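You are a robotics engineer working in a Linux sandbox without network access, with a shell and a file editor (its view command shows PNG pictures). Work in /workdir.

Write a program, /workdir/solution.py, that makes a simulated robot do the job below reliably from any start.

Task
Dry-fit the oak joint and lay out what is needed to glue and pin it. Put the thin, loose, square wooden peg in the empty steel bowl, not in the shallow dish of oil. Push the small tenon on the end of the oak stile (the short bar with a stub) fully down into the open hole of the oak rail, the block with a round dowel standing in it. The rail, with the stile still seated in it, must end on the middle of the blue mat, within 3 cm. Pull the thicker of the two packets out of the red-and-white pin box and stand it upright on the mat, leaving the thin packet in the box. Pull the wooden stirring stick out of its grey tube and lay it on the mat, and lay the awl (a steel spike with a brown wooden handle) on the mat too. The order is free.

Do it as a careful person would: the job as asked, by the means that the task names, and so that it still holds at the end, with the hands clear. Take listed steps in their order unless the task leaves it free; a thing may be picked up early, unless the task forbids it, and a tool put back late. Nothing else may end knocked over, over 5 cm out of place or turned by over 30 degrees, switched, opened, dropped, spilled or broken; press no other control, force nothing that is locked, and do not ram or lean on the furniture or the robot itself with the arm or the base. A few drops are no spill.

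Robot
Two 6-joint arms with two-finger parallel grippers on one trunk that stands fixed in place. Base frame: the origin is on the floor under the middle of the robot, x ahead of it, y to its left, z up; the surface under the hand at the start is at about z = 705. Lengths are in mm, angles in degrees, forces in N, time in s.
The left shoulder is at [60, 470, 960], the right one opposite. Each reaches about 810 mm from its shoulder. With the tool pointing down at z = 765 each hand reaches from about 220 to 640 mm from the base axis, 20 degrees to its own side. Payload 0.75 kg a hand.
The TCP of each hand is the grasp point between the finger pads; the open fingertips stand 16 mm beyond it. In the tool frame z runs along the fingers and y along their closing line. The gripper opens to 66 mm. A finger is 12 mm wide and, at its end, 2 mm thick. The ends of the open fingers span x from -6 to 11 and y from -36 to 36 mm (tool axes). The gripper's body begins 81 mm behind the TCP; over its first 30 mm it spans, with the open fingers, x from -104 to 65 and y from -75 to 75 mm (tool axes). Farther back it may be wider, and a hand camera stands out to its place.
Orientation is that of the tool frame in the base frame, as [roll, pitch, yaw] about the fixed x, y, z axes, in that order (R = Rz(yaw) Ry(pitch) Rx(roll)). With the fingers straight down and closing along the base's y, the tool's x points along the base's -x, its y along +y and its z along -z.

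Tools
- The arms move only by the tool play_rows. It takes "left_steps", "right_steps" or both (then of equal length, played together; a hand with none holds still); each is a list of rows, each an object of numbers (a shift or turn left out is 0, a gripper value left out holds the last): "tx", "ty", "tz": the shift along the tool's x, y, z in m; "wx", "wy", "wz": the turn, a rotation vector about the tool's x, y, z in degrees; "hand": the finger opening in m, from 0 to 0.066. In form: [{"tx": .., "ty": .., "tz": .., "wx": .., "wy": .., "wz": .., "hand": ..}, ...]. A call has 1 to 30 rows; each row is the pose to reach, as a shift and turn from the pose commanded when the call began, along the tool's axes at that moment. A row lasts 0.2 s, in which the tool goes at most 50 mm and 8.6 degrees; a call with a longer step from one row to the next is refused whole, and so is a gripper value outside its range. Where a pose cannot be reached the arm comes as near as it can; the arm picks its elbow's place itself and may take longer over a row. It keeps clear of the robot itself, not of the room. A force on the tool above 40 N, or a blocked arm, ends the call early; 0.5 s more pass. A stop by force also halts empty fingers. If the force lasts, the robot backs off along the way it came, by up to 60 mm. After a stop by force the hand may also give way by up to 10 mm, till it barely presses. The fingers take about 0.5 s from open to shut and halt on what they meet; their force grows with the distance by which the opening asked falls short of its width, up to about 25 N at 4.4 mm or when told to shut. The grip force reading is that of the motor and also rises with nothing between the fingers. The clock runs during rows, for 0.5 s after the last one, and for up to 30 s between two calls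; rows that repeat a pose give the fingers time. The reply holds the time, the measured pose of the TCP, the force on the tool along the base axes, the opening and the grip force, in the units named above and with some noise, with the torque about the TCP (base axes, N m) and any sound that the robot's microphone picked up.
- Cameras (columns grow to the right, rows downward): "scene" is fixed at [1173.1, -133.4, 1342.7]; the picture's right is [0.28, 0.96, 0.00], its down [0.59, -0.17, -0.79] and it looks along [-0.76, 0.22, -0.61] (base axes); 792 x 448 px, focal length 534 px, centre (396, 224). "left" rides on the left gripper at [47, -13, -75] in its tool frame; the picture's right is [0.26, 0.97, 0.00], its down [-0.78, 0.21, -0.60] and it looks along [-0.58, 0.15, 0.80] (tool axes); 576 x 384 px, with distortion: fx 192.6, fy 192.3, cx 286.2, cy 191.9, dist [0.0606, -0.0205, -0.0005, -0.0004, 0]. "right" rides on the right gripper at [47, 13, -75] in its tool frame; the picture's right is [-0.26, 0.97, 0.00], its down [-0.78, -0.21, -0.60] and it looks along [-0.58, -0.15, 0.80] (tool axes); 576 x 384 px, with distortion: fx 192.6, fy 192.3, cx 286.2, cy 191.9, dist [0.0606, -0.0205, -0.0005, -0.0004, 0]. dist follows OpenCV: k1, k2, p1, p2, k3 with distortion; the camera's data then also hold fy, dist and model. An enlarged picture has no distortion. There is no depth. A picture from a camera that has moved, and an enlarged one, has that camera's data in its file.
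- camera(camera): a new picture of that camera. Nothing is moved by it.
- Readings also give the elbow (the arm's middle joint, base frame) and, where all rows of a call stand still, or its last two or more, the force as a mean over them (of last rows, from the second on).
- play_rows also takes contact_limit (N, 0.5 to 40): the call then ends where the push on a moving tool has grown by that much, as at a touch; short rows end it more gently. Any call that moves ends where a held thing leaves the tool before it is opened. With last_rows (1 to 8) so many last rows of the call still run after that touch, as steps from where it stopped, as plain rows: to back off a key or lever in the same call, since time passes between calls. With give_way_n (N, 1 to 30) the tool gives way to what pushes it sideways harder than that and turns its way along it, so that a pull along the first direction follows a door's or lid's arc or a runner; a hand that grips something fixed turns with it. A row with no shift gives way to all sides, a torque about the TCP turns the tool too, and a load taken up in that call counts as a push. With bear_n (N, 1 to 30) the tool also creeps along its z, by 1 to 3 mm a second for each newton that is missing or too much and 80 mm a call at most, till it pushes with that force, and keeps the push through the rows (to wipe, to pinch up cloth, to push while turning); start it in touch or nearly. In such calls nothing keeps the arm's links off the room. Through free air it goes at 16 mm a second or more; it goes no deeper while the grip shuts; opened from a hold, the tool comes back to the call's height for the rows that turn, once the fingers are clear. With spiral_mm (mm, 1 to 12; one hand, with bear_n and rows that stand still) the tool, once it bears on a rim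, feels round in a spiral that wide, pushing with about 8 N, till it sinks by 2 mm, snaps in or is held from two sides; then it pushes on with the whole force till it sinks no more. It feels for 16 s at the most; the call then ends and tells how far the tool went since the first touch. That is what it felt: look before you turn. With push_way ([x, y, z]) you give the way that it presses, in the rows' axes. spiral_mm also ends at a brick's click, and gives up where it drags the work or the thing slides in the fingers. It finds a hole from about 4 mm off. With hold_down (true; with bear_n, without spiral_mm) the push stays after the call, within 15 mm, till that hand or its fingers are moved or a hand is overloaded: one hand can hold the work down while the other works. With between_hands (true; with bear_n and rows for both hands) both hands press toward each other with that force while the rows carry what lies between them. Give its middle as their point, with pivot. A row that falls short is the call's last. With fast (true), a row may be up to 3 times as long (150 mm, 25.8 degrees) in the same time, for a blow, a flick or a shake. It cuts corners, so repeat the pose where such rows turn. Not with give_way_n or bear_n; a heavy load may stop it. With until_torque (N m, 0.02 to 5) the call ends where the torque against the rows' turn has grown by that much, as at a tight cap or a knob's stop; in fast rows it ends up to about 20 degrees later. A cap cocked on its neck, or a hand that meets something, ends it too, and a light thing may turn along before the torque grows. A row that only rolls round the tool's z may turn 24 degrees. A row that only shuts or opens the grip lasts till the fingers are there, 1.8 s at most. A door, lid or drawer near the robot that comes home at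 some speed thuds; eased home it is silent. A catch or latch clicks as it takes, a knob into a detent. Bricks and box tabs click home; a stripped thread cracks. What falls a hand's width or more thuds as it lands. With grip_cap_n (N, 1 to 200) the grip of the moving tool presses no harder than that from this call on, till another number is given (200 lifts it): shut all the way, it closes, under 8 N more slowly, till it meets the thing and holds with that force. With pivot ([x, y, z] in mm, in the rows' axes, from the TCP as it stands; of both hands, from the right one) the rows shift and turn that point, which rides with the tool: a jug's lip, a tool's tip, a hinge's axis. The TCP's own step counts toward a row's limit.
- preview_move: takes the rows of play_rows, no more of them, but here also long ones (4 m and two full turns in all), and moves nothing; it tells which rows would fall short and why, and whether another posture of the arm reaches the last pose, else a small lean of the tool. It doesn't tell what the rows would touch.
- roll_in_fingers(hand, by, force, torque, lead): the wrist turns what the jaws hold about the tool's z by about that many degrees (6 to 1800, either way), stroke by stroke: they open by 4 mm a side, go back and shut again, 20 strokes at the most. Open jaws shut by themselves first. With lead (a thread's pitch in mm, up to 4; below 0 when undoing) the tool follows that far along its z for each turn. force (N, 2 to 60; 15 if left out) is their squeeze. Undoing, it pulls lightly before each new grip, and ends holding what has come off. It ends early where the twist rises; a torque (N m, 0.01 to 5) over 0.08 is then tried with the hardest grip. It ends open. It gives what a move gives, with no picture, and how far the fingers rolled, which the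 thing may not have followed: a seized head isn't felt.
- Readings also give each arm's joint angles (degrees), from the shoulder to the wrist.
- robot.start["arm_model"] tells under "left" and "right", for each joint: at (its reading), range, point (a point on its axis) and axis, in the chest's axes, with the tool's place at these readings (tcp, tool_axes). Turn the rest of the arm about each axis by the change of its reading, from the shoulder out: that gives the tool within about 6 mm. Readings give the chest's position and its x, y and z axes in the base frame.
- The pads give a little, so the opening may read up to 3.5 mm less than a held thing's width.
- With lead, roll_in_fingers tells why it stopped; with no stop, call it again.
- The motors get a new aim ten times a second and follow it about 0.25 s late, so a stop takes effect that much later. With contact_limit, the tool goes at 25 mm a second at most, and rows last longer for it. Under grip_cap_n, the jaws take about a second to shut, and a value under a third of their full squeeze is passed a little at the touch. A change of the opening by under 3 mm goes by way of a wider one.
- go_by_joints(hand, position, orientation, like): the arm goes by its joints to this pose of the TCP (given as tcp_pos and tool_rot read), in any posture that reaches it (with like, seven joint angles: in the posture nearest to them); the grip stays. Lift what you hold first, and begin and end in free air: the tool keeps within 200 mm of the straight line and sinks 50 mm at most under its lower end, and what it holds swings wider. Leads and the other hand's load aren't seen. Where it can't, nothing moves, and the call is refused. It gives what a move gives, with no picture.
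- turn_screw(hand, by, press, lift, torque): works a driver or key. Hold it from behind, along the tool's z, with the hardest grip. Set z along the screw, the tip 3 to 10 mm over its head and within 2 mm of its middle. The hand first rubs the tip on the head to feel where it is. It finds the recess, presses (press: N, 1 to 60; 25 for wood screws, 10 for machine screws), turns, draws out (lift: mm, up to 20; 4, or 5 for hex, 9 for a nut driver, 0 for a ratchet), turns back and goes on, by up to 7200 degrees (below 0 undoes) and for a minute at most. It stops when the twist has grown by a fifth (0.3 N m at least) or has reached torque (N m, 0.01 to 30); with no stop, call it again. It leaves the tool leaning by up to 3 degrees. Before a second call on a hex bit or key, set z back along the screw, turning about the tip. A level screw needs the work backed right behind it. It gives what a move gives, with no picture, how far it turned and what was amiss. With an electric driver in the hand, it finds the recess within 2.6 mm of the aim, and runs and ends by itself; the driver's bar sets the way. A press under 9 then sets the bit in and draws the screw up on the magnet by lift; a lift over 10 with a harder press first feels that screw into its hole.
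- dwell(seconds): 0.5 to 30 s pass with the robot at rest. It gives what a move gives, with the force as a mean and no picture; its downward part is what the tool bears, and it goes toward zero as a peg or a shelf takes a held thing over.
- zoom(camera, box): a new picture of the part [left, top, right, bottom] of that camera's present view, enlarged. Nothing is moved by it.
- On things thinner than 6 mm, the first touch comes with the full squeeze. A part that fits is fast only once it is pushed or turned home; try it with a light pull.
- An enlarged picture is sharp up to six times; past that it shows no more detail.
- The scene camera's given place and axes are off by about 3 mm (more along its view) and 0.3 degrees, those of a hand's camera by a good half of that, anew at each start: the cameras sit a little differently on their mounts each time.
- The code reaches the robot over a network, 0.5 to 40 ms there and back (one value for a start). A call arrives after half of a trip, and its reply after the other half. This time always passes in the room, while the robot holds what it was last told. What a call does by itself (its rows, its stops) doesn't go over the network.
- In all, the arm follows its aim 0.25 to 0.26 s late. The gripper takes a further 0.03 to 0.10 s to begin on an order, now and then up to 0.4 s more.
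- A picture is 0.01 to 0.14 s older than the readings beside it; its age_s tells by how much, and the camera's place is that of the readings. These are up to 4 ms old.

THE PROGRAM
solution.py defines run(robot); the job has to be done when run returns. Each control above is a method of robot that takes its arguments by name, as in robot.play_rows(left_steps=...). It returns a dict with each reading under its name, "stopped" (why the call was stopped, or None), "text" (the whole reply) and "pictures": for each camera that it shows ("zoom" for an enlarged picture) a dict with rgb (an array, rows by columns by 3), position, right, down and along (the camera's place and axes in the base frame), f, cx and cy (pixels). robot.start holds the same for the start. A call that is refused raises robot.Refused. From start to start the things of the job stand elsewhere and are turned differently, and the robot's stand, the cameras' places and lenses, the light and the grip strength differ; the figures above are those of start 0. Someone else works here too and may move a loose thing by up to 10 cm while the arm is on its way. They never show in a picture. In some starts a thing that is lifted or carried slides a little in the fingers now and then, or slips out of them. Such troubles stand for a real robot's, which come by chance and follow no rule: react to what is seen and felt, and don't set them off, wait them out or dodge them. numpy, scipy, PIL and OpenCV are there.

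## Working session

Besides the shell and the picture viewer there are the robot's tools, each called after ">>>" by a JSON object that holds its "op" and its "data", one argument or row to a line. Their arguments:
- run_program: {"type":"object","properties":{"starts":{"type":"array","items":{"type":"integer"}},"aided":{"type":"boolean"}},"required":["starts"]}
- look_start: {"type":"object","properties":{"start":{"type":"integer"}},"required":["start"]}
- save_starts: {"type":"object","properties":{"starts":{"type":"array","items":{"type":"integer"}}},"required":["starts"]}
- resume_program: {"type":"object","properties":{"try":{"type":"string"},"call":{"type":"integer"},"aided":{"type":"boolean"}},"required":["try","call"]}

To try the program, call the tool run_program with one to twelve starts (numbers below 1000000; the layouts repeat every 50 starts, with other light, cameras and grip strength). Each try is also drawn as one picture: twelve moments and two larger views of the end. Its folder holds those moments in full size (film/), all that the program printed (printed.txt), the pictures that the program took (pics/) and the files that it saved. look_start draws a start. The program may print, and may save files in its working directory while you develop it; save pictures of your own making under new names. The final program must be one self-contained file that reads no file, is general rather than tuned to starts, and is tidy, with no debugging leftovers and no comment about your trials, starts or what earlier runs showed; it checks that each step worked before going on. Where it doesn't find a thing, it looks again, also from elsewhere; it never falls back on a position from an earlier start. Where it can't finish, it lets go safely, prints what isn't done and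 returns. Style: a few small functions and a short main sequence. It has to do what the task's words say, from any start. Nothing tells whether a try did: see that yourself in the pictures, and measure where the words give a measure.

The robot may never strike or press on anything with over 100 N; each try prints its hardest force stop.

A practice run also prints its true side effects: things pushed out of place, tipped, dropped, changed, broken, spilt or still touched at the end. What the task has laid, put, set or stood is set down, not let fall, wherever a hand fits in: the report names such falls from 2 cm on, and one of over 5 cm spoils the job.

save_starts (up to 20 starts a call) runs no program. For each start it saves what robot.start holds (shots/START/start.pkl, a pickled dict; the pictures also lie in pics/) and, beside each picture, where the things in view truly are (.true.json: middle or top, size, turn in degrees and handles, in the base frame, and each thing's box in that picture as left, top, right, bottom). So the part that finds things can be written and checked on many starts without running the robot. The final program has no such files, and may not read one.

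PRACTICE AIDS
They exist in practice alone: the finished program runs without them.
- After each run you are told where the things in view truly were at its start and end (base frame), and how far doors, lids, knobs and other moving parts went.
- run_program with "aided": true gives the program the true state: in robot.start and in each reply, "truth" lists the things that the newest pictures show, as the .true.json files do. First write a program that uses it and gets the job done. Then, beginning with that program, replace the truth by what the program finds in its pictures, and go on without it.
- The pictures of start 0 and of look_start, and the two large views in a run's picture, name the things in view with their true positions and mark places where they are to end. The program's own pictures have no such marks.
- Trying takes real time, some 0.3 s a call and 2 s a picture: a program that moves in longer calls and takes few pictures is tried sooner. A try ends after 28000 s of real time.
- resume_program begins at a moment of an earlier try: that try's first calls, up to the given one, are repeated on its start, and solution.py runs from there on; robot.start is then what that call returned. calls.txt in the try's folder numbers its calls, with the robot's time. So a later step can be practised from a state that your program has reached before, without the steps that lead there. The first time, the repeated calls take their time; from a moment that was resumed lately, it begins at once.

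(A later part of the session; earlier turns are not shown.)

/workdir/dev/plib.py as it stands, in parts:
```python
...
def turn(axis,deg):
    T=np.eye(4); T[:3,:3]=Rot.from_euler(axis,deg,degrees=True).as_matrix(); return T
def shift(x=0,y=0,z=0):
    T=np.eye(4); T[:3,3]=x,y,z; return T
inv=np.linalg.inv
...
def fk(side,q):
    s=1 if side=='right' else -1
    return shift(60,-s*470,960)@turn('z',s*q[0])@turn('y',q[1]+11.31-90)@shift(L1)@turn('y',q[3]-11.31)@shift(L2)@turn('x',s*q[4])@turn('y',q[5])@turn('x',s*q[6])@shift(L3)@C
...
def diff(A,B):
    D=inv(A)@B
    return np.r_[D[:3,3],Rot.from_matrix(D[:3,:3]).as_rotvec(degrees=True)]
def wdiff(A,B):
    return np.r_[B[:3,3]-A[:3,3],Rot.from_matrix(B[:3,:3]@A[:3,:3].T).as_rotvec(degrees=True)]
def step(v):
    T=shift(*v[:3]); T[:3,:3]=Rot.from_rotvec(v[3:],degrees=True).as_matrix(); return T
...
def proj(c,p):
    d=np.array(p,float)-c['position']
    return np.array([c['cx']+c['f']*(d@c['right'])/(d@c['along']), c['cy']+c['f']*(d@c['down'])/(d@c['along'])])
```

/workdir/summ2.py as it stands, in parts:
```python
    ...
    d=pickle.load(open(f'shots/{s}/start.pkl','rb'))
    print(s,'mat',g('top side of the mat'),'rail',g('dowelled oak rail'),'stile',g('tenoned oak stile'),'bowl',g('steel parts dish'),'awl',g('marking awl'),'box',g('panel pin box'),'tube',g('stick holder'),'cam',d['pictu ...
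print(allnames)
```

View /workdir/pics/z.png

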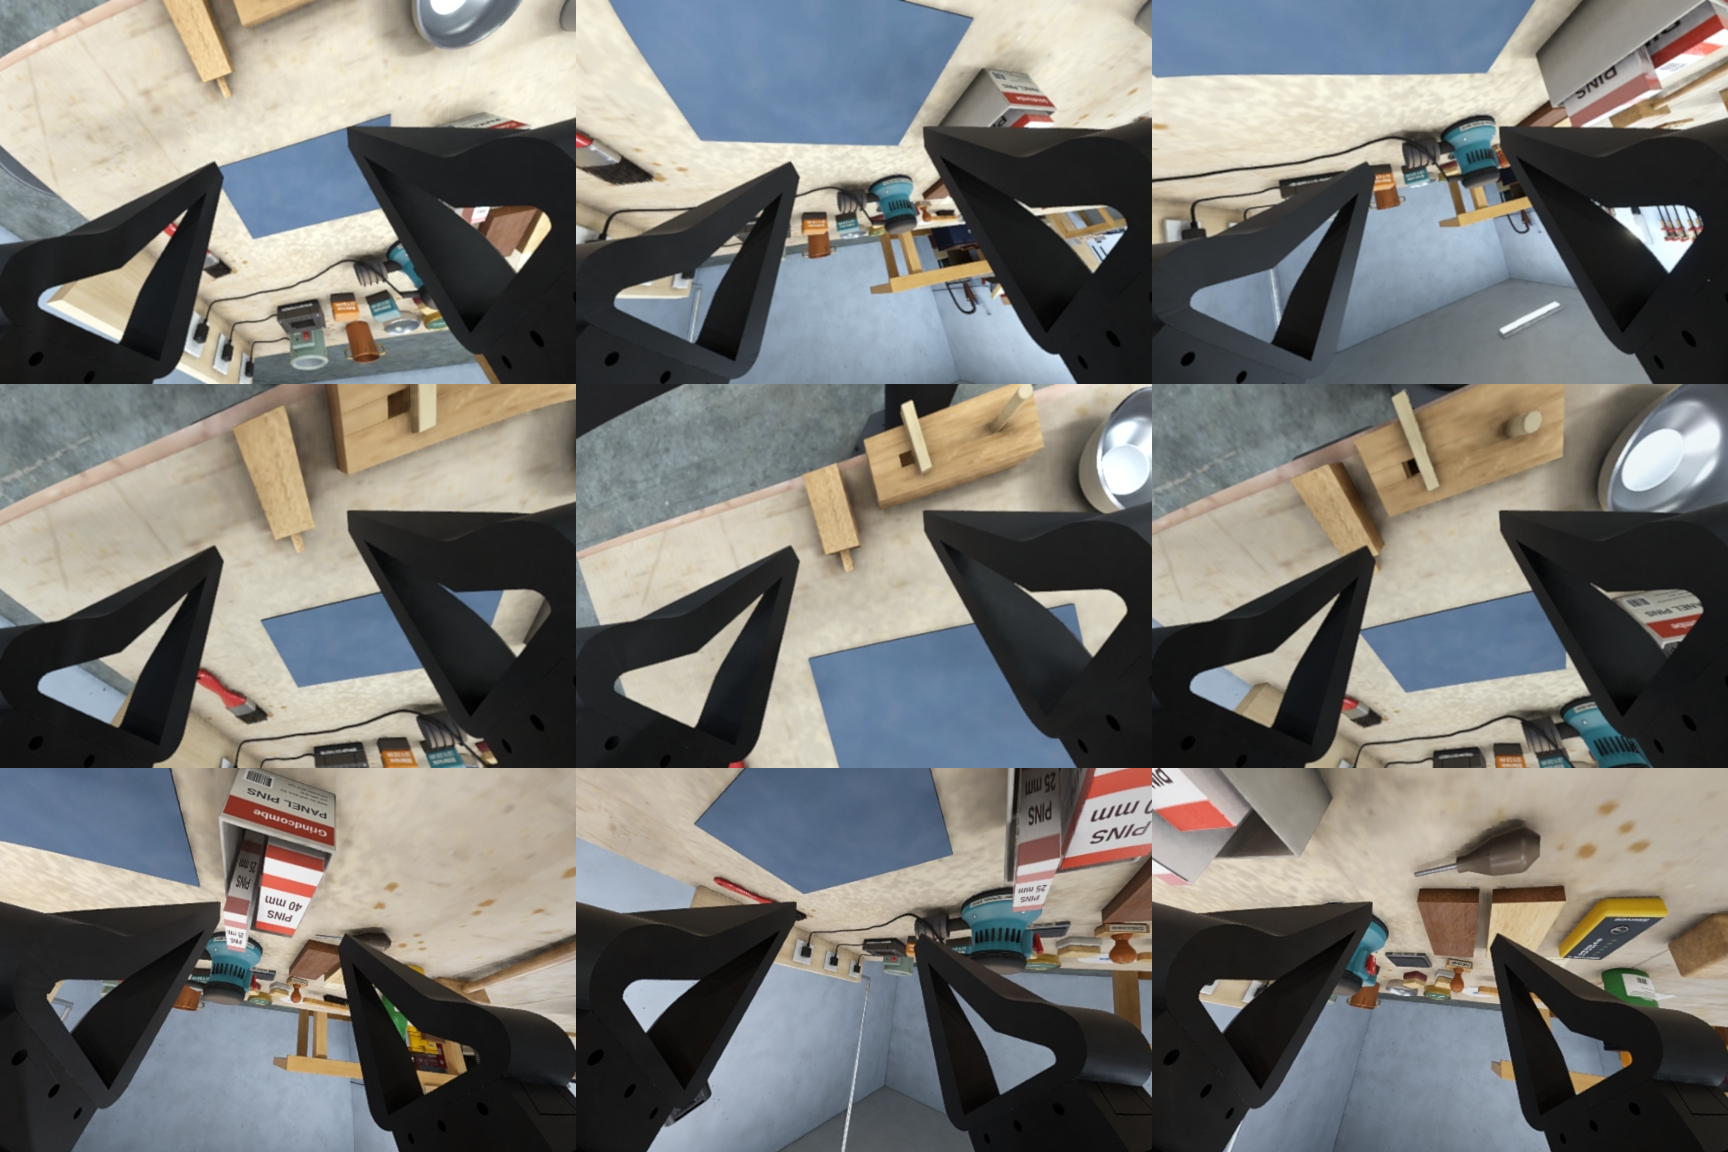

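```bash
cd /workdir/dev && cat > vis0.py <<'E'
from plib import *
from scipy.spatial import ConvexHull
from scipy import ndimage
import json
def block(sx,sy,sz,at=(0,0,0)):
    return np.array([[x,y,z] for x in(-sx/2,sx/2) for y in(-sy/2,sy/2) for z in(-sz/2,sz/2)])+at
def lathe(profile,axis='z',at=(0,0,0),n=24):
    a=np.arange(n)*2*np.pi/n
    P=np.array([[r*np.cos(t),r*np.sin(t),h] for h,r in profile for t in a])
    return (P if axis=='z' else P[:,[2,0,1]])+at
class Shape:
    def __init__(s,*parts,spacing=3):
        s.hulls=[];rows=[]
        for pts in parts:
            h=ConvexHull(pts); s.hulls.append(np.unique(h.equations.round(5),axis=0))
            for i,near in enumerate(h.neighbors):
                for k,j in enumerate(near):
                    n1,n2=h.equations[i,:3],h.equations[j,:3]
                    a,b=pts[np.delete(h.simplices[i],k)]
                    L=np.linalg.norm(b-a)
                    if j>i and n1@n2<.9999 and L>.5:
                        m=max(1,round(L/spacing))
                        rows+=[np.r_[a+(b-a)*(t+.5)/m,(b-a)/L,n1,n2] for t in range(m)]
        s.P,s.D,s.n1,s.n2=np.split(np.array(rows),4,axis=1)
    def seen(s,eye):
        f1=((eye-s.P)*s.n1).sum(1)>0; f2=((eye-s.P)*s.n2).sum(1)>0
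        return (f1!=f2)|(f1&((s.n1*s.n2).sum(1)<.6))
    def hides(s,P,eye):
        out=np.zeros(len(P),bool)
        for H in s.hulls:
            a=P@H[:,:3].T+H[:,3]+.15; b=eye@H[:,:3].T+H[:,3]+.15
            with np.errstate(all='ignore'): t=a/(a-b)
            enter=np.where(a>0,np.where(b>0,2,t),0).max(1); leave=np.where((a<=0)&(b>0),t,1).min(1)
            out|=enter<leave
        return out
def move(T,P): return P@T[:3,:3].T+T[:3,3]
SH={'mat':Shape(block(320,200,4),spacing=8),
'rail':Shape(block(150,60,40),block(12,12,.02,(-40,0,20)),lathe([(20,5),(66,5)],at=(40,0,0),n=12)),
'stile':Shape(block(90,40,30,(-12.5,0,0)),block(25,10,10,(45,0,0))),
'peg':Shape(block(60,10,10)),
'box':Shape(block(130,3,75,(0,41,0)),block(130,3,75,(0,-41,0)),block(3,85,75,(63.5,0,0)),block(3,85,75,(-63.5,0,0))),
'thick':Shape(block(90,44,86)),'thin':Shape(block(70,20,108)),
'tube':Shape(lathe([(-55,24),(55,24)])),'stick':Shape(block(200,16,6)),
'bowl':Shape(lathe([(-23,28),(-10,45),(5,55),(23,60)],n=36)),
'awl':Shape(lathe([(-65,10),(-58,17),(-40,19),(-25,17)],'x'),lathe([(-25,17),(0,9),(10,9)],'x'),lathe([(10,2.5),(65,2.5)],'x',n=12))}
NAMES={'square oak peg':'peg','steel parts dish':'bowl','tenoned oak stile':'stile','dowelled oak rail':'rail','thick pin packet':'thick','thin pin packet':'thin','stirring stick':'stick','marking awl':'awl','stick holder':'tube','panel pin box':'box','non-slip mat':'mat'}
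def truth_poses(things):
    W={}
    for t in things:
        if t['name']=='top side of the mat': W['mat']=shift(*t['top'])@shift(0,0,-2)@turn('z',90)
        n=NAMES.get(t['name'])
        if not n: continue
        off={'rail':180,'mat':180,'awl':90}.get(n,90)
        W[n]=shift(*t['centre'])@turn('z',t['yaw']+off)
        if n=='stick': W[n]=shift(*t['centre'])@turn('y',90+t['tilt'])
        if n=='awl': W[n]=W[n]@turn('y',2)
    return W
class View:
    def __init__(s,p):
        s.rgb=p['rgb']; s.K=np.array([[p['f'],0,p['cx']],[0,p.get('fy',p['f']),p['cy']],[0,0,1]])
        if 'dist' in p: s.rgb=cv2.undistort(s.rgb,s.K,np.array(p['dist'],float))
        s.T=shift(*p['position']); s.T[:3,:3]=Rot.from_matrix(np.c_[p['right'],p['down'],p['along']]).as_matrix(); s.T0=s.T.copy()
        s.lab=cv2.GaussianBlur(cv2.cvtColor(s.rgb.astype(np.float32)/255,cv2.COLOR_RGB2Lab)*np.float32([1,1.5,1.5]),(0,0),.8)
        s.dark=ndimage.binary_dilation(ndimage.binary_opening(s.rgb.max(2)<60,iterations=3),iterations=4)
    def project(s,P,T=None):
        c=move(inv(s.T if T is None else T),P)
        return c[...,:2]/np.maximum(c[...,2:],1)*s.K.diagonal()[:2]+s.K[:2,2]-.5
    def at(s,img,uv):
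        uv=uv.astype(np.float32)
        return cv2.remap(img,uv[...,0],uv[...,1],cv2.INTER_LINEAR,borderMode=cv2.BORDER_REPLICATE)
    def outline(s,n,W,margin=4):
        sh=SH[n];T=W[n];eye=s.T[:3,3]
        k=sh.seen(move(inv(T),eye)); P=move(T,sh.P[k]); D=sh.D[k]@T[:3,:3].T
        uv=s.project(P); h,w=s.dark.shape
        k=(uv>margin).all(1)&(uv<[w-margin,h-margin]).all(1); P,D,uv=P[k],D[k],uv[k]
        k=~s.dark[uv[:,1].astype(int),uv[:,0].astype(int)]
        for m,U in W.items():
            k&=~SH[m].hides(move(inv(U),P),move(inv(U),eye))
        P,D,uv=P[k],D[k],uv[k]
        t=s.project(P+D*.1)-uv; t/=np.linalg.norm(t,axis=1,keepdims=True)+1e-9
        return P,uv,t[:,::-1]*[1,-1]
    def offsets(s,uv,n,reach):
        d=np.arange(-reach-1.5,reach+1.6,.5)
        line=uv[:,None]+n[:,None]*d[:,None]; t=n[:,None,::-1]*[1,-1]
        c=sum(s.at(s.lab,line+k*t) for k in(-1.5,0,1.5))/3
        g=np.linalg.norm(c[:,4:]-c[:,:-4],axis=2); d=d[2:-2]
        peak=(g[:,1:-1]>=g[:,2:])&(g[:,1:-1]>g[:,:-2])
        sc=peak*np.tanh(g[:,1:-1]/12)*np.exp(-.5*(d[1:-1]/(reach*.7))**2)
        i=sc.argmax(1)+1; r=np.arange(len(i)); a,b,c=g[r,i-1],g[r,i],g[r,i+1]
        return d[i]+.25*(a-c)/np.minimum(a-2*b+c,-1e-6),np.tanh(b/8)**2*(sc.max(1)>0)
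def nudge(T,v):
    U=T.copy(); U[:3,:3]=Rot.from_rotvec(v[3:],degrees=True).as_matrix()@T[:3,:3]; U[:3,3]+=v[:3]; return U
def fit(views,W,names,free,cams,reaches=(8,6,4,3,2,2)):
    """free: name->sigma6 ; cams: sigma6 or None"""
    keys=list(free)+([v for v in views] if cams is not None else [])
    get=lambda k: W[k] if isinstance(k,str) else k.T
    prior={k:(W[k].copy() if isinstance(k,str) else k.T0) for k in keys}
    sig=np.concatenate([free[k] if isinstance(k,str) else cams for k in keys]).astype(float)
    for reach in reaches:
        Js,rs,ws=[],[],[]
        for v in views:
            for n in names:
                P,uv,nn=v.outline(n,W)
                if len(P)<3: continue
                r,w=v.offsets(uv,nn,reach)
                G=np.stack([((v.project(P+.01*e)-uv)*nn).sum(1)*100 for e in np.eye(3)],1)
                J=np.zeros((len(P),6*len(keys)))
                for k,sg in((n,1),(v,-1)):
                    if k in keys:
                        i=6*keys.index(k); J[:,i:i+6]=sg*np.c_[G,np.radians(np.cross(P-get(k)[:3,3],G))]
                Js.append(J);rs.append(r);ws.append(w)
        if not Js: return 0
        J,r,w=np.vstack(Js),np.concatenate(rs),np.concatenate(ws)
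        x0=np.concatenate([wdiff(get(k),prior[k]) for k in keys]); x=np.zeros(len(x0))
        for sc in(reach,reach/2,reach/3,reach/4):
            ww=w/(1+((r-J@x)/sc)**2)/4
            x=np.linalg.solve(J.T@(J*ww[:,None])+np.diag(sig**-2),J.T@(ww*r)+x0/sig**2)
        for i,k in enumerate(keys):
            if isinstance(k,str): W[k]=nudge(W[k],x[6*i:6*i+6])
            else: k.T=nudge(k.T,x[6*i:6*i+6])
    return (w*(abs(r-J@x)<1)).mean()
def draw(v,W,scale=1):
    im=cv2.resize(v.rgb,None,fx=scale,fy=scale,interpolation=cv2.INTER_CUBIC)
    for n in W:
        for u in v.outline(n,W)[1]: cv2.circle(im,tuple(np.round((u+.5)*scale-.5).astype(int)),1 if scale>1 else 0,(0,255,0),-1)
    return im
def sheet(ims,cols,name):
    h=max(i.shape[0] for i in ims);w=max(i.shape[1] for i in ims)
    S=np.zeros((h*((len(ims)+cols-1)//cols),w*cols,3),np.uint8)
    for k,i in enumerate(ims): S[k//cols*h:k//cols*h+i.shape[0],k%cols*w:k%cols*w+i.shape[1]]=i
    cv2.imwrite('/workdir/pics/'+name,S[...,::-1])
def load(png):
    p=json.load(open(png[:-4]+'.json')); p['rgb']=cv2.imread(png)[...,::-1].copy(); return p
def start_truth(s):
    return truth_poses([t for c in('scene','left','right') for t in json.load(open(f'/workdir/shots/{s}/pics/000_{c}.true.json'))['things']])
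def coarse_cam(v,W,names,span=8,stepdeg=1):
    o=[v.outline(n,W,-60*0+2) for n in names]; P=np.vstack([a[0] for a in o]); N=np.vstack([a[2] for a in o])
    gx=cv2.Sobel(v.lab,-1,1,0)/4;gy=cv2.Sobel(v.lab,-1,0,1)/4
    maps=[]
    for k in range(8):
        a=k*np.pi/8
        g=np.linalg.norm(gx*np.cos(a)+gy*np.sin(a),axis=2)-np.linalg.norm(-gx*np.sin(a)+gy*np.cos(a),axis=2)
        g=np.tanh(np.maximum(g,0)/10)*~v.dark
        maps.append(cv2.GaussianBlur(g.astype(np.float32),(0,0),2))
    maps=np.array(maps); b=np.round(np.arctan2(N[:,1],N[:,0])/np.pi*8).astype(int)%8
    best=(-1,None);h,w=v.dark.shape
    g=np.arange(-span,span+.1,stepdeg)
    for a in g:
        for c in g:
            for d in (-3,0,3):
                T=v.T0@step([0,0,0,a,c,d]); uv=np.round(v.project(P,T)).astype(int)
                sc=maps[b,uv[:,1].clip(0,h-1),uv[:,0].clip(0,w-1)].mean()
                if sc>best[0]: best=(sc,T)
    v.T=best[1]
E
cat > a1.py <<'E'
from vis0 import *
W=start_truth(0)
log=pickle.load(open('../runs/004_start0/log.pkl','rb'))
ims=[]
for e in log:
    if e['cam']=='scene': continue
    v=View(e['pic']); names=['mat','rail','stile','box','thick','thin','tube','bowl']
    coarse_cam(v,W,names)
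    q=fit([v],W,names,{},[10,10,10,5,5,5],(10,8,6,4,3,3,2,2))
    h=e['cam'];R=shift(*e['read'][h+'_tcp_pos'])@turn('xyz',e['read'][h+'_tool_rot'])
    Tt=v.T@inv(v.T0)@R
    print(h,e['tag'],round(q,2),'world',wdiff(R,Tt),'tool',diff(R,Tt))
    ims.append(draw(v,W))
sheet([ims[i] for i in(0,3,5,7,10,13)],3,'z.png')
import glob
ims=[]
for f in sorted(glob.glob('../runs/003_start0/pics/*zoom.png'))[:6]:
    v=View(load(f)); names=['mat','rail','stile','box','thick','thin','tube','awl']
    q=fit([v],W,names,{},[3,3,3,.3,.3,.3],(20,15,10,8,6,4,3,3,2,2)); print(q,wdiff(v.T0,v.T)); ims.append(draw(v,W))
sheet([ims[i] for i in(0,2,4,5)],2,'z2.png')
E
python3 a1.py
```

```text
right ((400, -160, 950), 0, 0, 0) 0.78 world [ 3.   3.1  1.3  2.1  1.7 -2.4] tool [-3.   3.1 -1.3 -2.1  1.7  2.4]
right ((400, -160, 950), 0, 0, 60) 0.79 world [ 1.1 -0.9 -0.4  2.   1.4 -2.3] tool [-1.3  0.5  0.4  0.2  2.4  2.3]
right ((400, -160, 950), 0, 0, -60) 0.7 world [ 0.7  4.5  0.2  2.3  1.8 -2.5] tool [-4.3  1.7 -0.2 -2.7 -1.1  2.6]
right ((480, -160, 900), 30, 30, 0) 0.59 world [ 6.9 -1.9  1.1  2.8  1.5 -2.7] tool [-4.9 -5.1  1.5 -1.4 -0.1  3.9]
right ((560, -140, 850), 30, 50, 0) 0.63 world [ 8.9 -7.1  2.2  2.7  1.3 -3. ] tool [ -4.4 -10.6   1.7   0.2  -0.2   4.2]
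right ((330, -230, 830), 0, 0, 0) 0.81 world [ 3.2  2.9 -0.2  1.6  1.2 -3.7] tool [-3.3  2.9  0.  -1.7  1.2  3.6]
right ((380, -200, 850), 0, -30, 0) 0.65 world [ 2.2  3.5  0.8  2.1  0.7 -3. ] tool [-1.5  3.5 -1.9 -3.3  0.7  1.5]
right ((330, -130, 850), 0, 0, 0) 0.66 world [ 3.2  2.9  0.8  1.7  1.8 -3.3] tool [-3.1  2.9 -1.1 -1.8  1.9  3.2]
right ((330, -130, 850), 90, 20, 0) 0.69 world [ 2.6  3.7  3.2  2.2  2.1 -3.4] tool [-4.5 -2.5 -2.  -1.  -2.3  3.8]
right ((450, -250, 950), 0, 0, 0) 0.73 world [ 4.   3.8  0.7  2.3  1.3 -2.4] tool [-4.   3.8 -0.8 -2.3  1.3  2.3]
left ((450, 100, 1000), 0, 0, 0) 0.75 world [-3.1  0.1  2.8  0.1 -0.2 -0.9] tool [ 3.1  0.2 -2.8 -0.1 -0.2  0.9]
left ((450, 100, 1000), 0, 0, 60) 0.73 world [-1.4  1.4  1.8 -0.1 -0.5 -0.9] tool [ 1.9 -0.4 -1.9 -0.4 -0.3  0.9]
left ((450, 100, 1000), 0, 0, -60) 0.67 world [-2.6 -1.   1.7 -0.2 -0.1 -1.2] tool [ 2.2  1.8 -1.7  0.2  0.1  1.2]
left ((520, 110, 890), 0, 30, 0) 0.63 world [-4.2  1.2  1.8  0.3 -0.1 -0.9] tool [ 2.8  1.2 -3.5  0.2 -0.1  0.9]
left ((500, 0, 900), -45, 45, 0) 0.76 world [-1.7  2.8  0.1  0.5 -0.7 -0.5] tool [ 2.2  0.8 -2.3 -0.3 -0.2  0.9]
left ((650, 260, 850), -20, 30, 0) 0.51 world [-3.3  2.2  2.   0.6 -0.7 -0.5] tool [ 2.3  0.9 -3.7 -0.4 -0.4  0.9]
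left ((450, 100, 1000), 0, 0, 0) 0.77 world [-2.6  0.3  2.8  0.1 -0.2 -1. ] tool [ 2.6  0.2 -2.8 -0.1 -0.2  1. ]
0.8086389 [-0.1  1.6  0.7 -0.  -0.  -0.2]
0.78816545 [-0.2  1.7  0.8 -0.  -0.  -0.2]
0.58640176 [ 2.6  2.3  4.9  0.  -0.2  0.1]
0.84029585 [ 0.5  0.9  0.4  0.1 -0.  -0.1]
0.39126638 [-0.6  1.4  1.4  0.2  0.1 -0.2]
0.64656276 [-0.8  1.4  0.5  0.1 -0.1 -0.1]
```

View /workdir/pics/z.png

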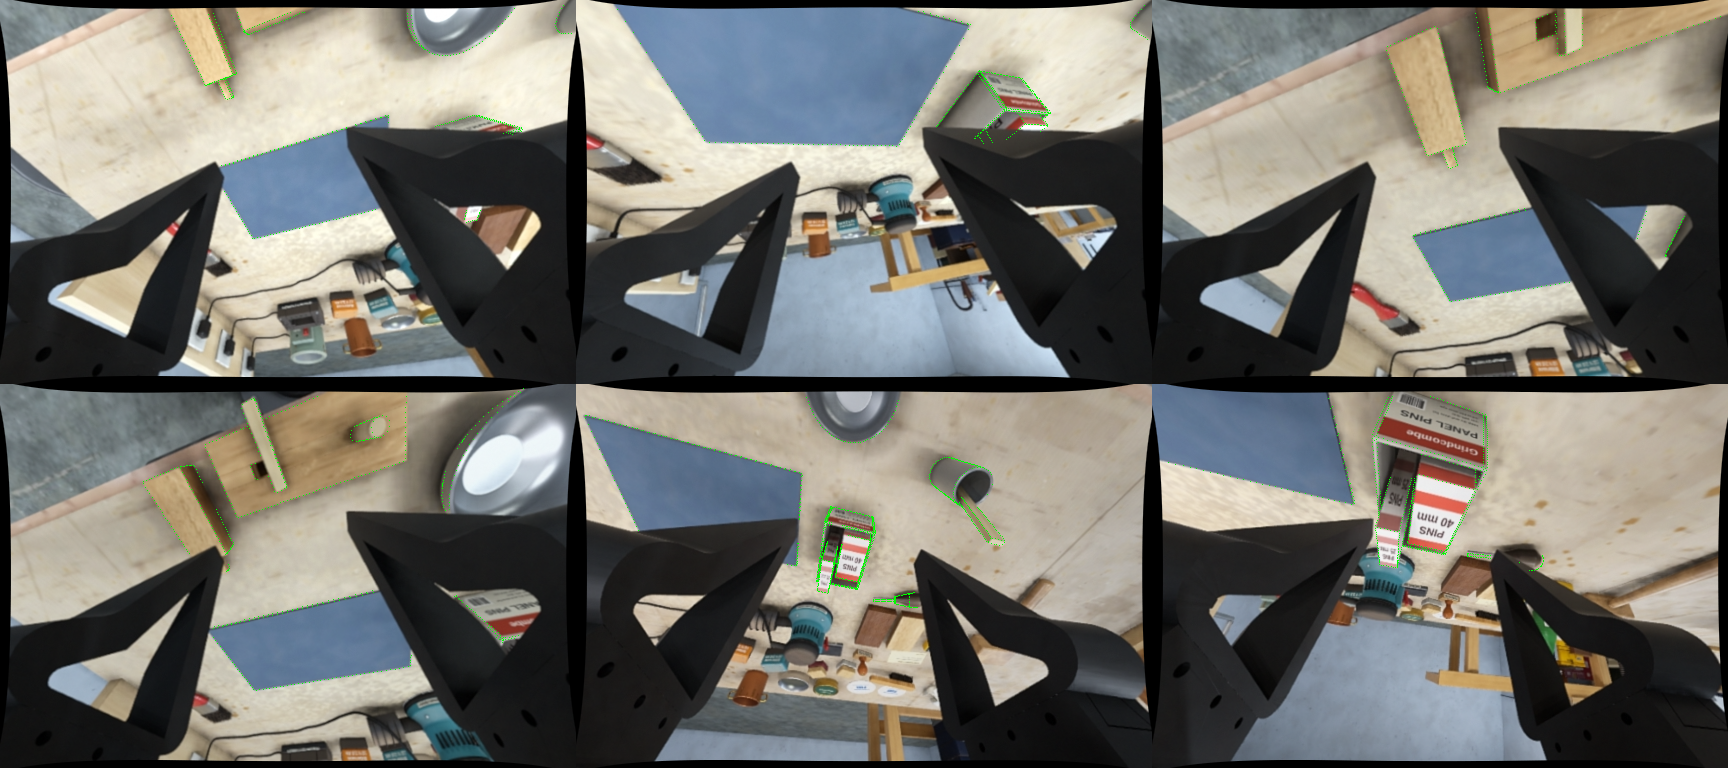

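View /workdir/pics/z2.png

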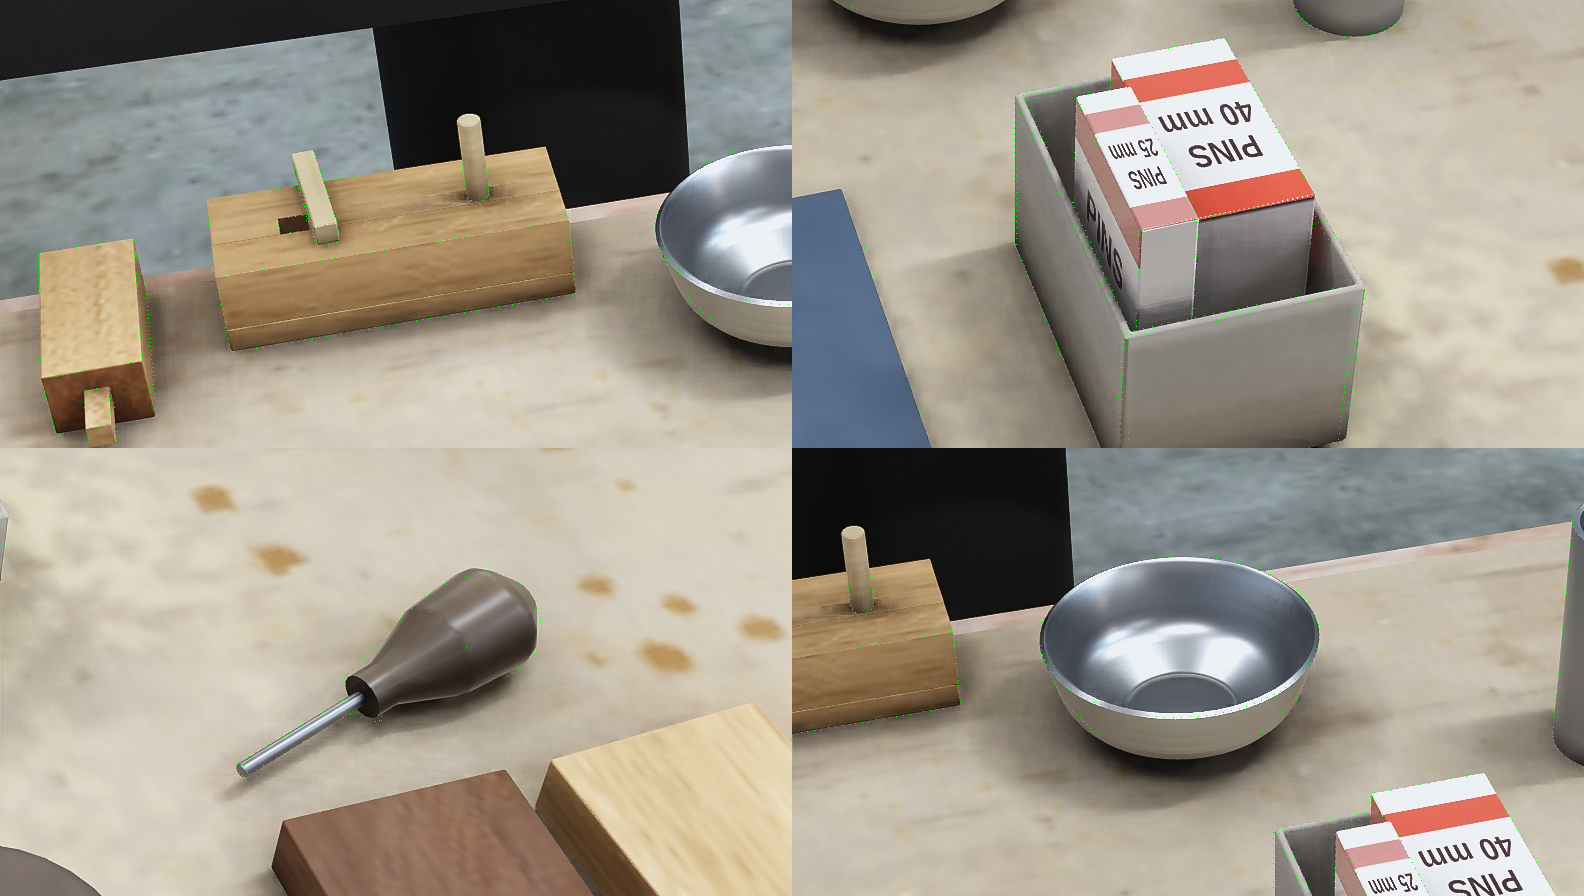

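```bash
cd /workdir/dev && cat > a2.py <<'E'
from vis0 import *
from scipy.optimize import least_squares
W=start_truth(0)
log=pickle.load(open('../runs/004_start0/log.pkl','rb'))
D={'left':[],'right':[]}
for e in log:
    if e['cam']=='scene': continue
    v=View(e['pic']); names=['mat','rail','stile','box','thick','thin','tube']
    coarse_cam(v,W,names)
    q=fit([v],W,names,{},[10,10,10,5,5,5],(10,8,6,4,3,3,2,2))
    h=e['cam'];R=shift(*e['read'][h+'_tcp_pos'])@turn('xyz',e['read'][h+'_tool_rot'])
    D[h].append((np.array(e['read'][h+'_joint angles']),R,v.T@inv(v.T0)@R))
np.set_printoptions(precision=2)
for h in D:
    def res(x):
        o=np.insert(x[:6],2,0)
        return np.array([wdiff(fk(h,q+o)@inv(fk(h,q))@R@step(x[6:]),T) for q,R,T in D[h]])
    r=least_squares(lambda x:np.r_[(res(x)*[1,1,1,3,3,3]).ravel(),x[:6]/3,x[6:]/[2,2,2,.3,.3,.3]],np.zeros(12))
    print(h,r.x);print(res(r.x))
for s in range(0,40,3):
    W=start_truth(s); d=pickle.load(open(f'../shots/{s}/start.pkl','rb')); out=''
    for h in('left','right'):
        v=View(d['pictures'][h]); names=[n for n in ['mat','rail','stile','box','thick','thin','tube','bowl'] if n in W]
        coarse_cam(v,W,names)
        q=fit([v],W,names,{},[10,10,10,5,5,5],(10,8,6,4,3,3,2,2))
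        R=shift(*d[h+'_tcp_pos'])@turn('xyz',d[h+'_tool_rot'])
        out+=f" {h} {q:.2f} {np.round(wdiff(R,v.T@inv(v.T0)@R),1)}"
    print(s,out)
E
python3 a2.py
cat > a3.py <<'E'
from vis0 import *
import glob
from scipy.optimize import minimize
W=start_truth(0)
fs=sorted(glob.glob('../runs/003_start0/pics/*zoom.png'))[:6]
V=[View(load(f)) for f in fs]
for v in V: v.T=nudge(v.T0,np.array([-.2,1.6,.7,0,0,-.2]))
fit([V[0]],W,['rail','stile'],{},[3,3,3,.3,.3,.3]); 
for v in V: v.T=V[0].T.copy()
def tune(name,make,x0,views,free=None):
    x=np.array(x0,float)
    for it in range(3):
        SH[name]=make(x)
        fit(views,W,[name],{name:free or [2,2,.3,.3,.3,2]},None,(6,4,3,2))
        def cost(x):
            SH[name]=make(x); c=0;n=0
            for v in views:
                P,uv,nn=v.outline(name,{name:W[name]})
                g=np.linalg.norm(v.at(v.lab,(uv+nn)[None])-v.at(v.lab,(uv-nn)[None]),axis=2)
                c+=np.tanh(g/25).sum(); n+=len(P)
            return -c/n
        for i in range(len(x)):
            ds=np.arange(-2,2.1,.25)/(it+1); x[i]+=ds[np.argmin([cost(x+d*np.eye(len(x))[i]) for d in ds])]
    SH[name]=make(x); print(name,x.round(2),W[name][:3,3])
tune('stile',lambda x:Shape(block(x[0],40,30,(-57.5+x[0]/2,0,0)),block(115-x[0],x[1],x[2],(x[0]/2,0,0)),spacing=1),[90,10,10],V[:2])
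tune('rail',lambda x:Shape(block(150,60,40),block(x[2],x[3],.02,(-40,0,20)),lathe([(20,x[0]),(x[1],x[0])],at=(40,0,0),n=16)),[5,66,12,12],V[:2])
tune('bowl',lambda x:Shape(lathe([(-23,x[0]),(-13,x[1]),(0,x[2]),(12,x[3]),(23,x[4])],n=36)),[28,43,53,58,60],[V[0],V[5]])
tune('awl',lambda x:Shape(lathe([(-65,x[0]),(x[1],x[2]),(x[3],x[4]),(x[5],x[6])],'x'),lathe([(x[5],x[6]),(x[7],x[8]),(x[9],x[8])],'x'),lathe([(x[9],x[10]),(65,x[10])],'x',n=12),spacing=2),[10,-58,17,-45,19,-25,17,0,8,10,2.5],[V[4]],[2,2,1,.3,2,2])
print(W['awl'].round(3))
sheet([draw(V[i],W,2)[y:y+520,x:x+700] for i,x,y in((1,500,150),(4,400,200),(5,400,180),(3,400,40))],2,'z2.png')
E
python3 a3.py
```

```text
left [ 0.03 -0.52  0.71  0.08 -0.48 -0.94  2.03  0.72 -1.07 -0.26 -0.03  0.01]
[[-0.4  -0.67  0.61  0.09  0.01  0.09]
 [-0.28 -0.42 -0.62  0.06 -0.11  0.01]
 [-0.31  0.31 -0.24 -0.09 -0.14 -0.24]
 [-0.39  0.23  0.53 -0.15 -0.02  0.  ]
 [ 0.8  -0.   -1.09  0.15  0.    0.05]
 [-0.2   0.76  0.27  0.09 -0.16  0.14]
 [ 0.24 -0.53  0.6   0.09 -0.01  0.05]]
right [-1.01  0.03 -0.29  2.76  0.15  0.78 -2.66  0.67  1.3  -0.17 -0.21  0.01]
[[-0.72 -0.29 -0.06  0.07 -0.13  0.06]
 [-0.55 -0.47 -0.48  0.01 -0.15  0.12]
 [-0.04  0.31 -0.07 -0.06 -0.01 -0.15]
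 [ 1.45 -0.92  0.04  0.25  0.07  0.29]
 [ 0.23 -0.67  0.12  0.19  0.09  0.29]
 [ 0.15  0.37  0.14 -0.19  0.09 -0.04]
 [-0.9   0.15 -0.15 -0.15 -0.27  0.02]
 [ 0.23  0.53  0.2  -0.11  0.13 -0.06]
 [-0.9  -0.7  -0.08  0.28  0.05 -0.05]
 [ 1.28  1.24  0.58 -0.28  0.28  0.03]]
0  left 0.70 [-2.5  0.3  2.   0.1 -0.2 -1.1] right 0.82 [ 2.1  2.4  1.1  2.1  2.  -1.8]
3  left 0.67 [-1.5 -1.5  6.9 -1.5  1.3 -2.3] right 0.64 [ 2.2 -2.   3.5 -0.4  1.   1.3]
6  left 0.72 [-4.5  1.7  6.5 -2.8  2.8  2.2] right 0.66 [ 0.7  3.   1.5  0.5 -1.9  3. ]
9  left 0.76 [1.7 4.3 4.2 0.6 0.5 5.2] right 0.32 [-2.2 -9.6  0.3  1.9 -0.9 -4.3]
12  left 0.55 [-8.  -1.6 -0.4  3.2 -0.6 -1. ] right 0.75 [ 6.6 -2.6  5.6 -2.4  0.5 -4.1]
15  left 0.70 [2.2 4.8 2.7 1.5 2.  0.5] right 0.61 [ 0.7 -5.   4.8 -0.1  1.1  0.2]
18  left 0.65 [-2.  -1.7  3.4 -2.4  1.3  1.1] right 0.52 [-1.3 -0.8  6.1  0.   2.4  2. ]
21  left 0.66 [ 1.   2.9  0.4  0.   1.7 -3.7] right 0.78 [-3.4 -2.2  3.4  1.8  2.8 -3.6]
24  left 0.65 [ 1.   1.8  2.2 -1.6  2.7  2.5] right 0.86 [-1.9  7.1  2.4  3.9 -0.5 -0.9]
27  left 0.72 [-1.3  3.7  8.1 -1.1  3.2  5.9] right 0.59 [-3.8 -0.9 -2.6 -0.5 -0.9 -0.5]
30  left 0.68 [-1.  -6.7  5.1 -1.  -1.5 -0.5] right 0.77 [ 6.  -1.1  2.5 -2.9 -2.5  1.6]
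33  left 0.63 [1.1 0.6 1.1 0.1 0.8 2.3] right 0.77 [ 2.  -0.6  1.5 -0.5  0.3  0.8]
36  left 0.61 [ 1.2 -1.2  2.9 -1.2  1.1  3.8] right 0.81 [-6.1  5.5  3.   3.4  0.7  0.5]
39  left 0.67 [ 4.7  5.2  1.5  3.7 -0.7 -0.4] right 0.73 [-0.9 -3.8  1.7  0.4  2.1  6.6]
stile [89.6  9.9  9.8] [ 321.4 -230.2  719.2]
rail [ 5.  65.8 12.7 12. ] [ 288.6 -101.9  724.8]
bowl [24.7 44.8 53.1 54.3 60. ] [356.7  64.8 727.9]
awl [ 10.7 -54.3  16.  -44.7  17.2 -23.   15.   -3.7   4.3  11.    3.6] [711.7 262.3 724.7]
[[  0.3   1.    0.  711.7]
 [ -1.    0.3  -0.  262.3]
 [ -0.   -0.    1.  724.7]
 [  0.    0.    0.    1. ]]
```

View /workdir/pics/z2.png

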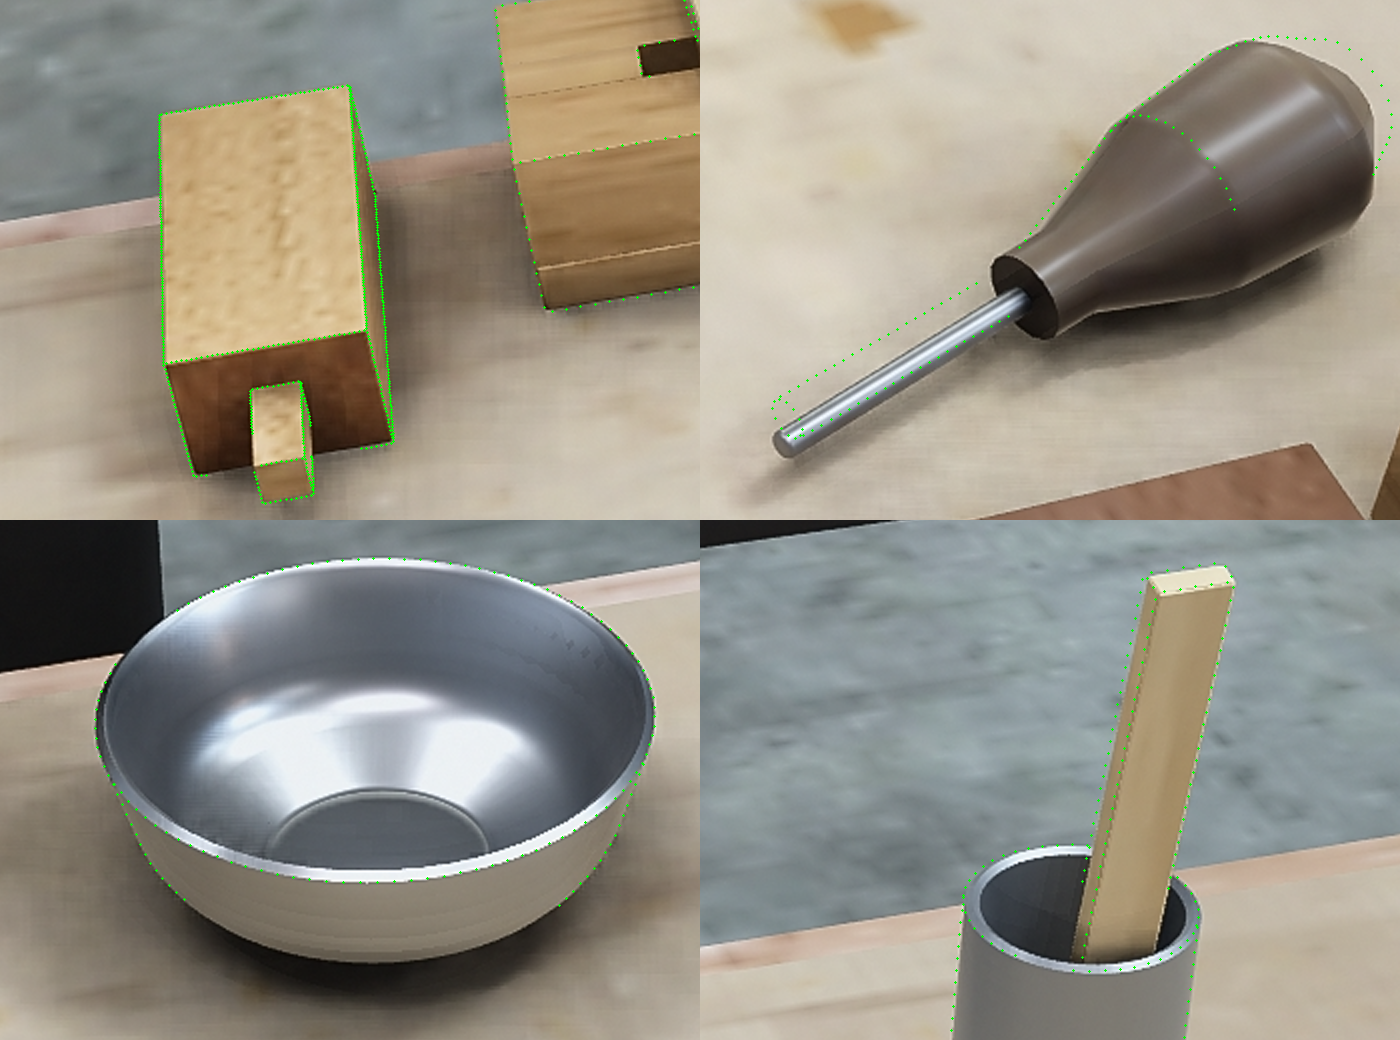

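```bash
cd /workdir/dev && cat > a4.py <<'E'
from vis0 import *
np.set_printoptions(precision=2)
pts={'mat':[(x,y,2) for x in(-100,0,100) for y in(-60,0,60)],
'rail':[(x,y,20) for x in(-62,-5,10,60) for y in(-20,20)],'railside':[(x,y,0) for x in(-40,0,40) for y in(-30,30)],
'stile':[(x,y,15) for x in(-45,-15,20) for y in(-8,8)],'peg':[(x,0,5) for x in(-20,0,20)],
'stick':[(x,0,z) for x in(-90,-70,-50,-30) for z in(-3,3)],
'tube':[(24*np.cos(a),24*np.sin(a),z) for a in np.arange(0,6.28,.5) for z in(-30,0,30)],
'box':[(x,y,z) for x in(-40,0,40) for y in(-42.5,42.5) for z in(-20,10)],
'bowl':[(x,y,23) for x in(-30,0,30) for y in(-30,0,30)],'awl':[(x,0,17) for x in(-50,-40,-30)],
'thick':[(x,y,43) for x in(-40,-20,0,20,40) for y in(-10,10)],
'table':[(x,y,0) for x in(300,400,500,600) for y in(-400,-340,420,480)]}
out={k:[] for k in pts}; tabs=[]
for s in range(40):
    W=start_truth(s); d=pickle.load(open(f'../shots/{s}/start.pkl','rb'))
    for c in('scene','left','right'):
        v=View(d['pictures'][c])
        if c!='scene':
            names=[n for n in ['mat','rail','stile','box','thick','thin','tube','bowl'] if n in W]
            coarse_cam(v,W,names,6,1.5)
        if fit([v],W,[n for n in ['mat','rail','stile','box','tube','bowl'] if n in W],{},[10,10,10,5,5,5] if c!='scene' else [3,3,3,.3,.3,.3],(6,4,3,2))<.45: continue
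        def col(P):
            uv=v.project(P);h,w=v.dark.shape
            k=(uv>2).all(1)&(uv<[w-3,h-3]).all(1); uv=uv[k]
            uv=uv[~v.dark[uv[:,1].astype(int),uv[:,0].astype(int)]] if len(P)>3 else uv
            return np.log(v.at(v.rgb.astype(np.float32),uv[None])[0]+8) if len(uv) else np.zeros((0,3))
        G=np.array([(x,y,705) for x in range(280,720,15) for y in range(-400,450,15)],float)
        g=col(G); g=g[g.sum(1)>np.percentile(g.sum(1),45)]; ref=np.median(g,0); tabs.append(np.exp(ref)-8)
        for k,P in pts.items():
            n=k.replace('side','')
            if k=='table': Q=np.array(P,float)+[0,0,705]
            elif n not in W: continue
            else:
                Q=move(W[n],np.array(P,float))
                Q=Q[~np.any([SH[m].hides(move(inv(U),Q),move(inv(U),v.T[:3,3])) for m,U in W.items() if (m,n)!=('awl','awl')],0)]
            cc=col(Q)-ref
            if len(cc): out[k].append(np.median(np.c_[cc.mean(1),cc[:,0]-cc[:,2],cc[:,0]+cc[:,2]-2*cc[:,1]],0))
print(np.percentile(tabs,[0,5,50,95,100],axis=0))
for k,o in out.items():
    print(k,len(o),*[f'{n} {np.percentile(np.array(o)[:,i],[2,15,50,85,98])}' for i,n in enumerate(('L','warm','mag'))])
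E
python3 a4.py
cat > a5.py <<'E'
from vis0 import *
import glob
W=start_truth(0)
fs=sorted(glob.glob('../runs/003_start0/pics/*zoom.png'))[:6]
V=[View(load(f)) for f in fs]
for v in V: v.T=nudge(v.T0,np.array([-.2,1.6,.7,0,0,-.2]))
fit([V[0]],W,['rail','stile'],{},[3,3,3,.3,.3,.3]); v=V[4]; v.T=V[0].T.copy()
SH['awl']=Shape(lathe([(-65,6),(-60,13),(-50,19),(-25,17)],'x'),lathe([(-25,17),(0,8.5)],'x'),lathe([(0,8.5),(10,8)],'x'),lathe([(10,2.5),(65,2.5)],'x',n=12),spacing=1.5)
fit([v],W,['awl'],{'awl':[2,2,1,.3,2,2]},None,(6,4,3,2)); print(wdiff(start_truth(0)['awl'],W['awl']))
a=draw(v,W,2)[200:720,400:1100]
log=pickle.load(open('../runs/004_start0/log.pkl','rb'))
e=[e for e in log if e['cam']=='scene'][0]; u=View(e['pic']); u.T=V[0].T.copy()
ims=[a]
for s in (1,3,11):
    u=View(load(f'../shots/{s}/pics/000_scene.png')); im=u.rgb.copy()
    B=block(320,1140,40,(10,0,813))
    for i in range(8):
        for j in range(i):
            if (B[i]!=B[j]).sum()==1: cv2.line(im,*[tuple(map(int,p)) for p in u.project(B[[i,j]])],(0,255,0),1)
    ims.append(im)
sheet(ims,2,'z2.png')
E
python3 a5.py
```

```text
[[155.47 142.28 117.73]
 [164.16 147.46 124.13]
 [192.6  175.97 150.63]
 [230.42 215.01 189.71]
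 [249.69 227.24 206.25]]
mat 108 L [-0.85 -0.51 -0.47 -0.43 -0.38] warm [-0.63 -0.61 -0.59 -0.54 -0.22] mag [0.03 0.05 0.06 0.08 0.08]
rail 105 L [-0.35 -0.27 -0.14 -0.06 -0.02] warm [0.27 0.3  0.33 0.36 0.39] mag [-0.11 -0.1  -0.08 -0.07 -0.07]
railside 91 L [-1.2  -0.85 -0.69 -0.51 -0.26] warm [0.15 0.29 0.4  0.48 0.51] mag [-0.12 -0.1  -0.08 -0.05 -0.02]
stile 93 L [-0.32 -0.24 -0.17 -0.09 -0.05] warm [0.25 0.27 0.3  0.33 0.35] mag [-0.12 -0.1  -0.09 -0.08 -0.06]
peg 103 L [-1.79 -0.07  0.05  0.14  0.17] warm [-0.01  0.05  0.09  0.12  0.14] mag [-0.1  -0.09 -0.08 -0.07 -0.04]
stick 64 L [-0.36 -0.31 -0.21  0.08  0.31] warm [-0.09  0.04  0.16  0.25  0.27] mag [-0.1  -0.1  -0.08 -0.05 -0.03]
tube 100 L [-0.61 -0.55 -0.5  -0.43 -0.34] warm [-0.13 -0.1  -0.06 -0.04 -0.03] mag [-0.01  0.    0.01  0.02  0.03]
box 55 L [-0.87 -0.72 -0.62 -0.28 -0.06] warm [-0.21 -0.09 -0.04 -0.01  0.02] mag [-0.01  0.    0.02  0.03  0.06]
bowl 109 L [-0.69 -0.55 -0.43 -0.21 -0.07] warm [-0.33 -0.3  -0.28 -0.24 -0.22] mag [0.04 0.05 0.06 0.07 0.08]
awl 99 L [-1.94 -1.76 -0.55 -0.45 -0.3 ] warm [-0.27 -0.19  0.03  0.09  0.12] mag [0.01 0.02 0.04 0.06 0.08]
thick 94 L [-0.77 -0.28 -0.13  0.01  0.34] warm [-0.34 -0.21 -0.15 -0.11  0.21] mag [0.04 0.07 0.11 0.14 0.34]
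table 113 L [-0.11 -0.06 -0.02  0.01  0.03] warm [-0.03 -0.02 -0.    0.01  0.03] mag [-0.02 -0.01 -0.    0.01  0.03]
[ 0.7 -2.3 -0.6 -0.  -0.3 -0.9]
```

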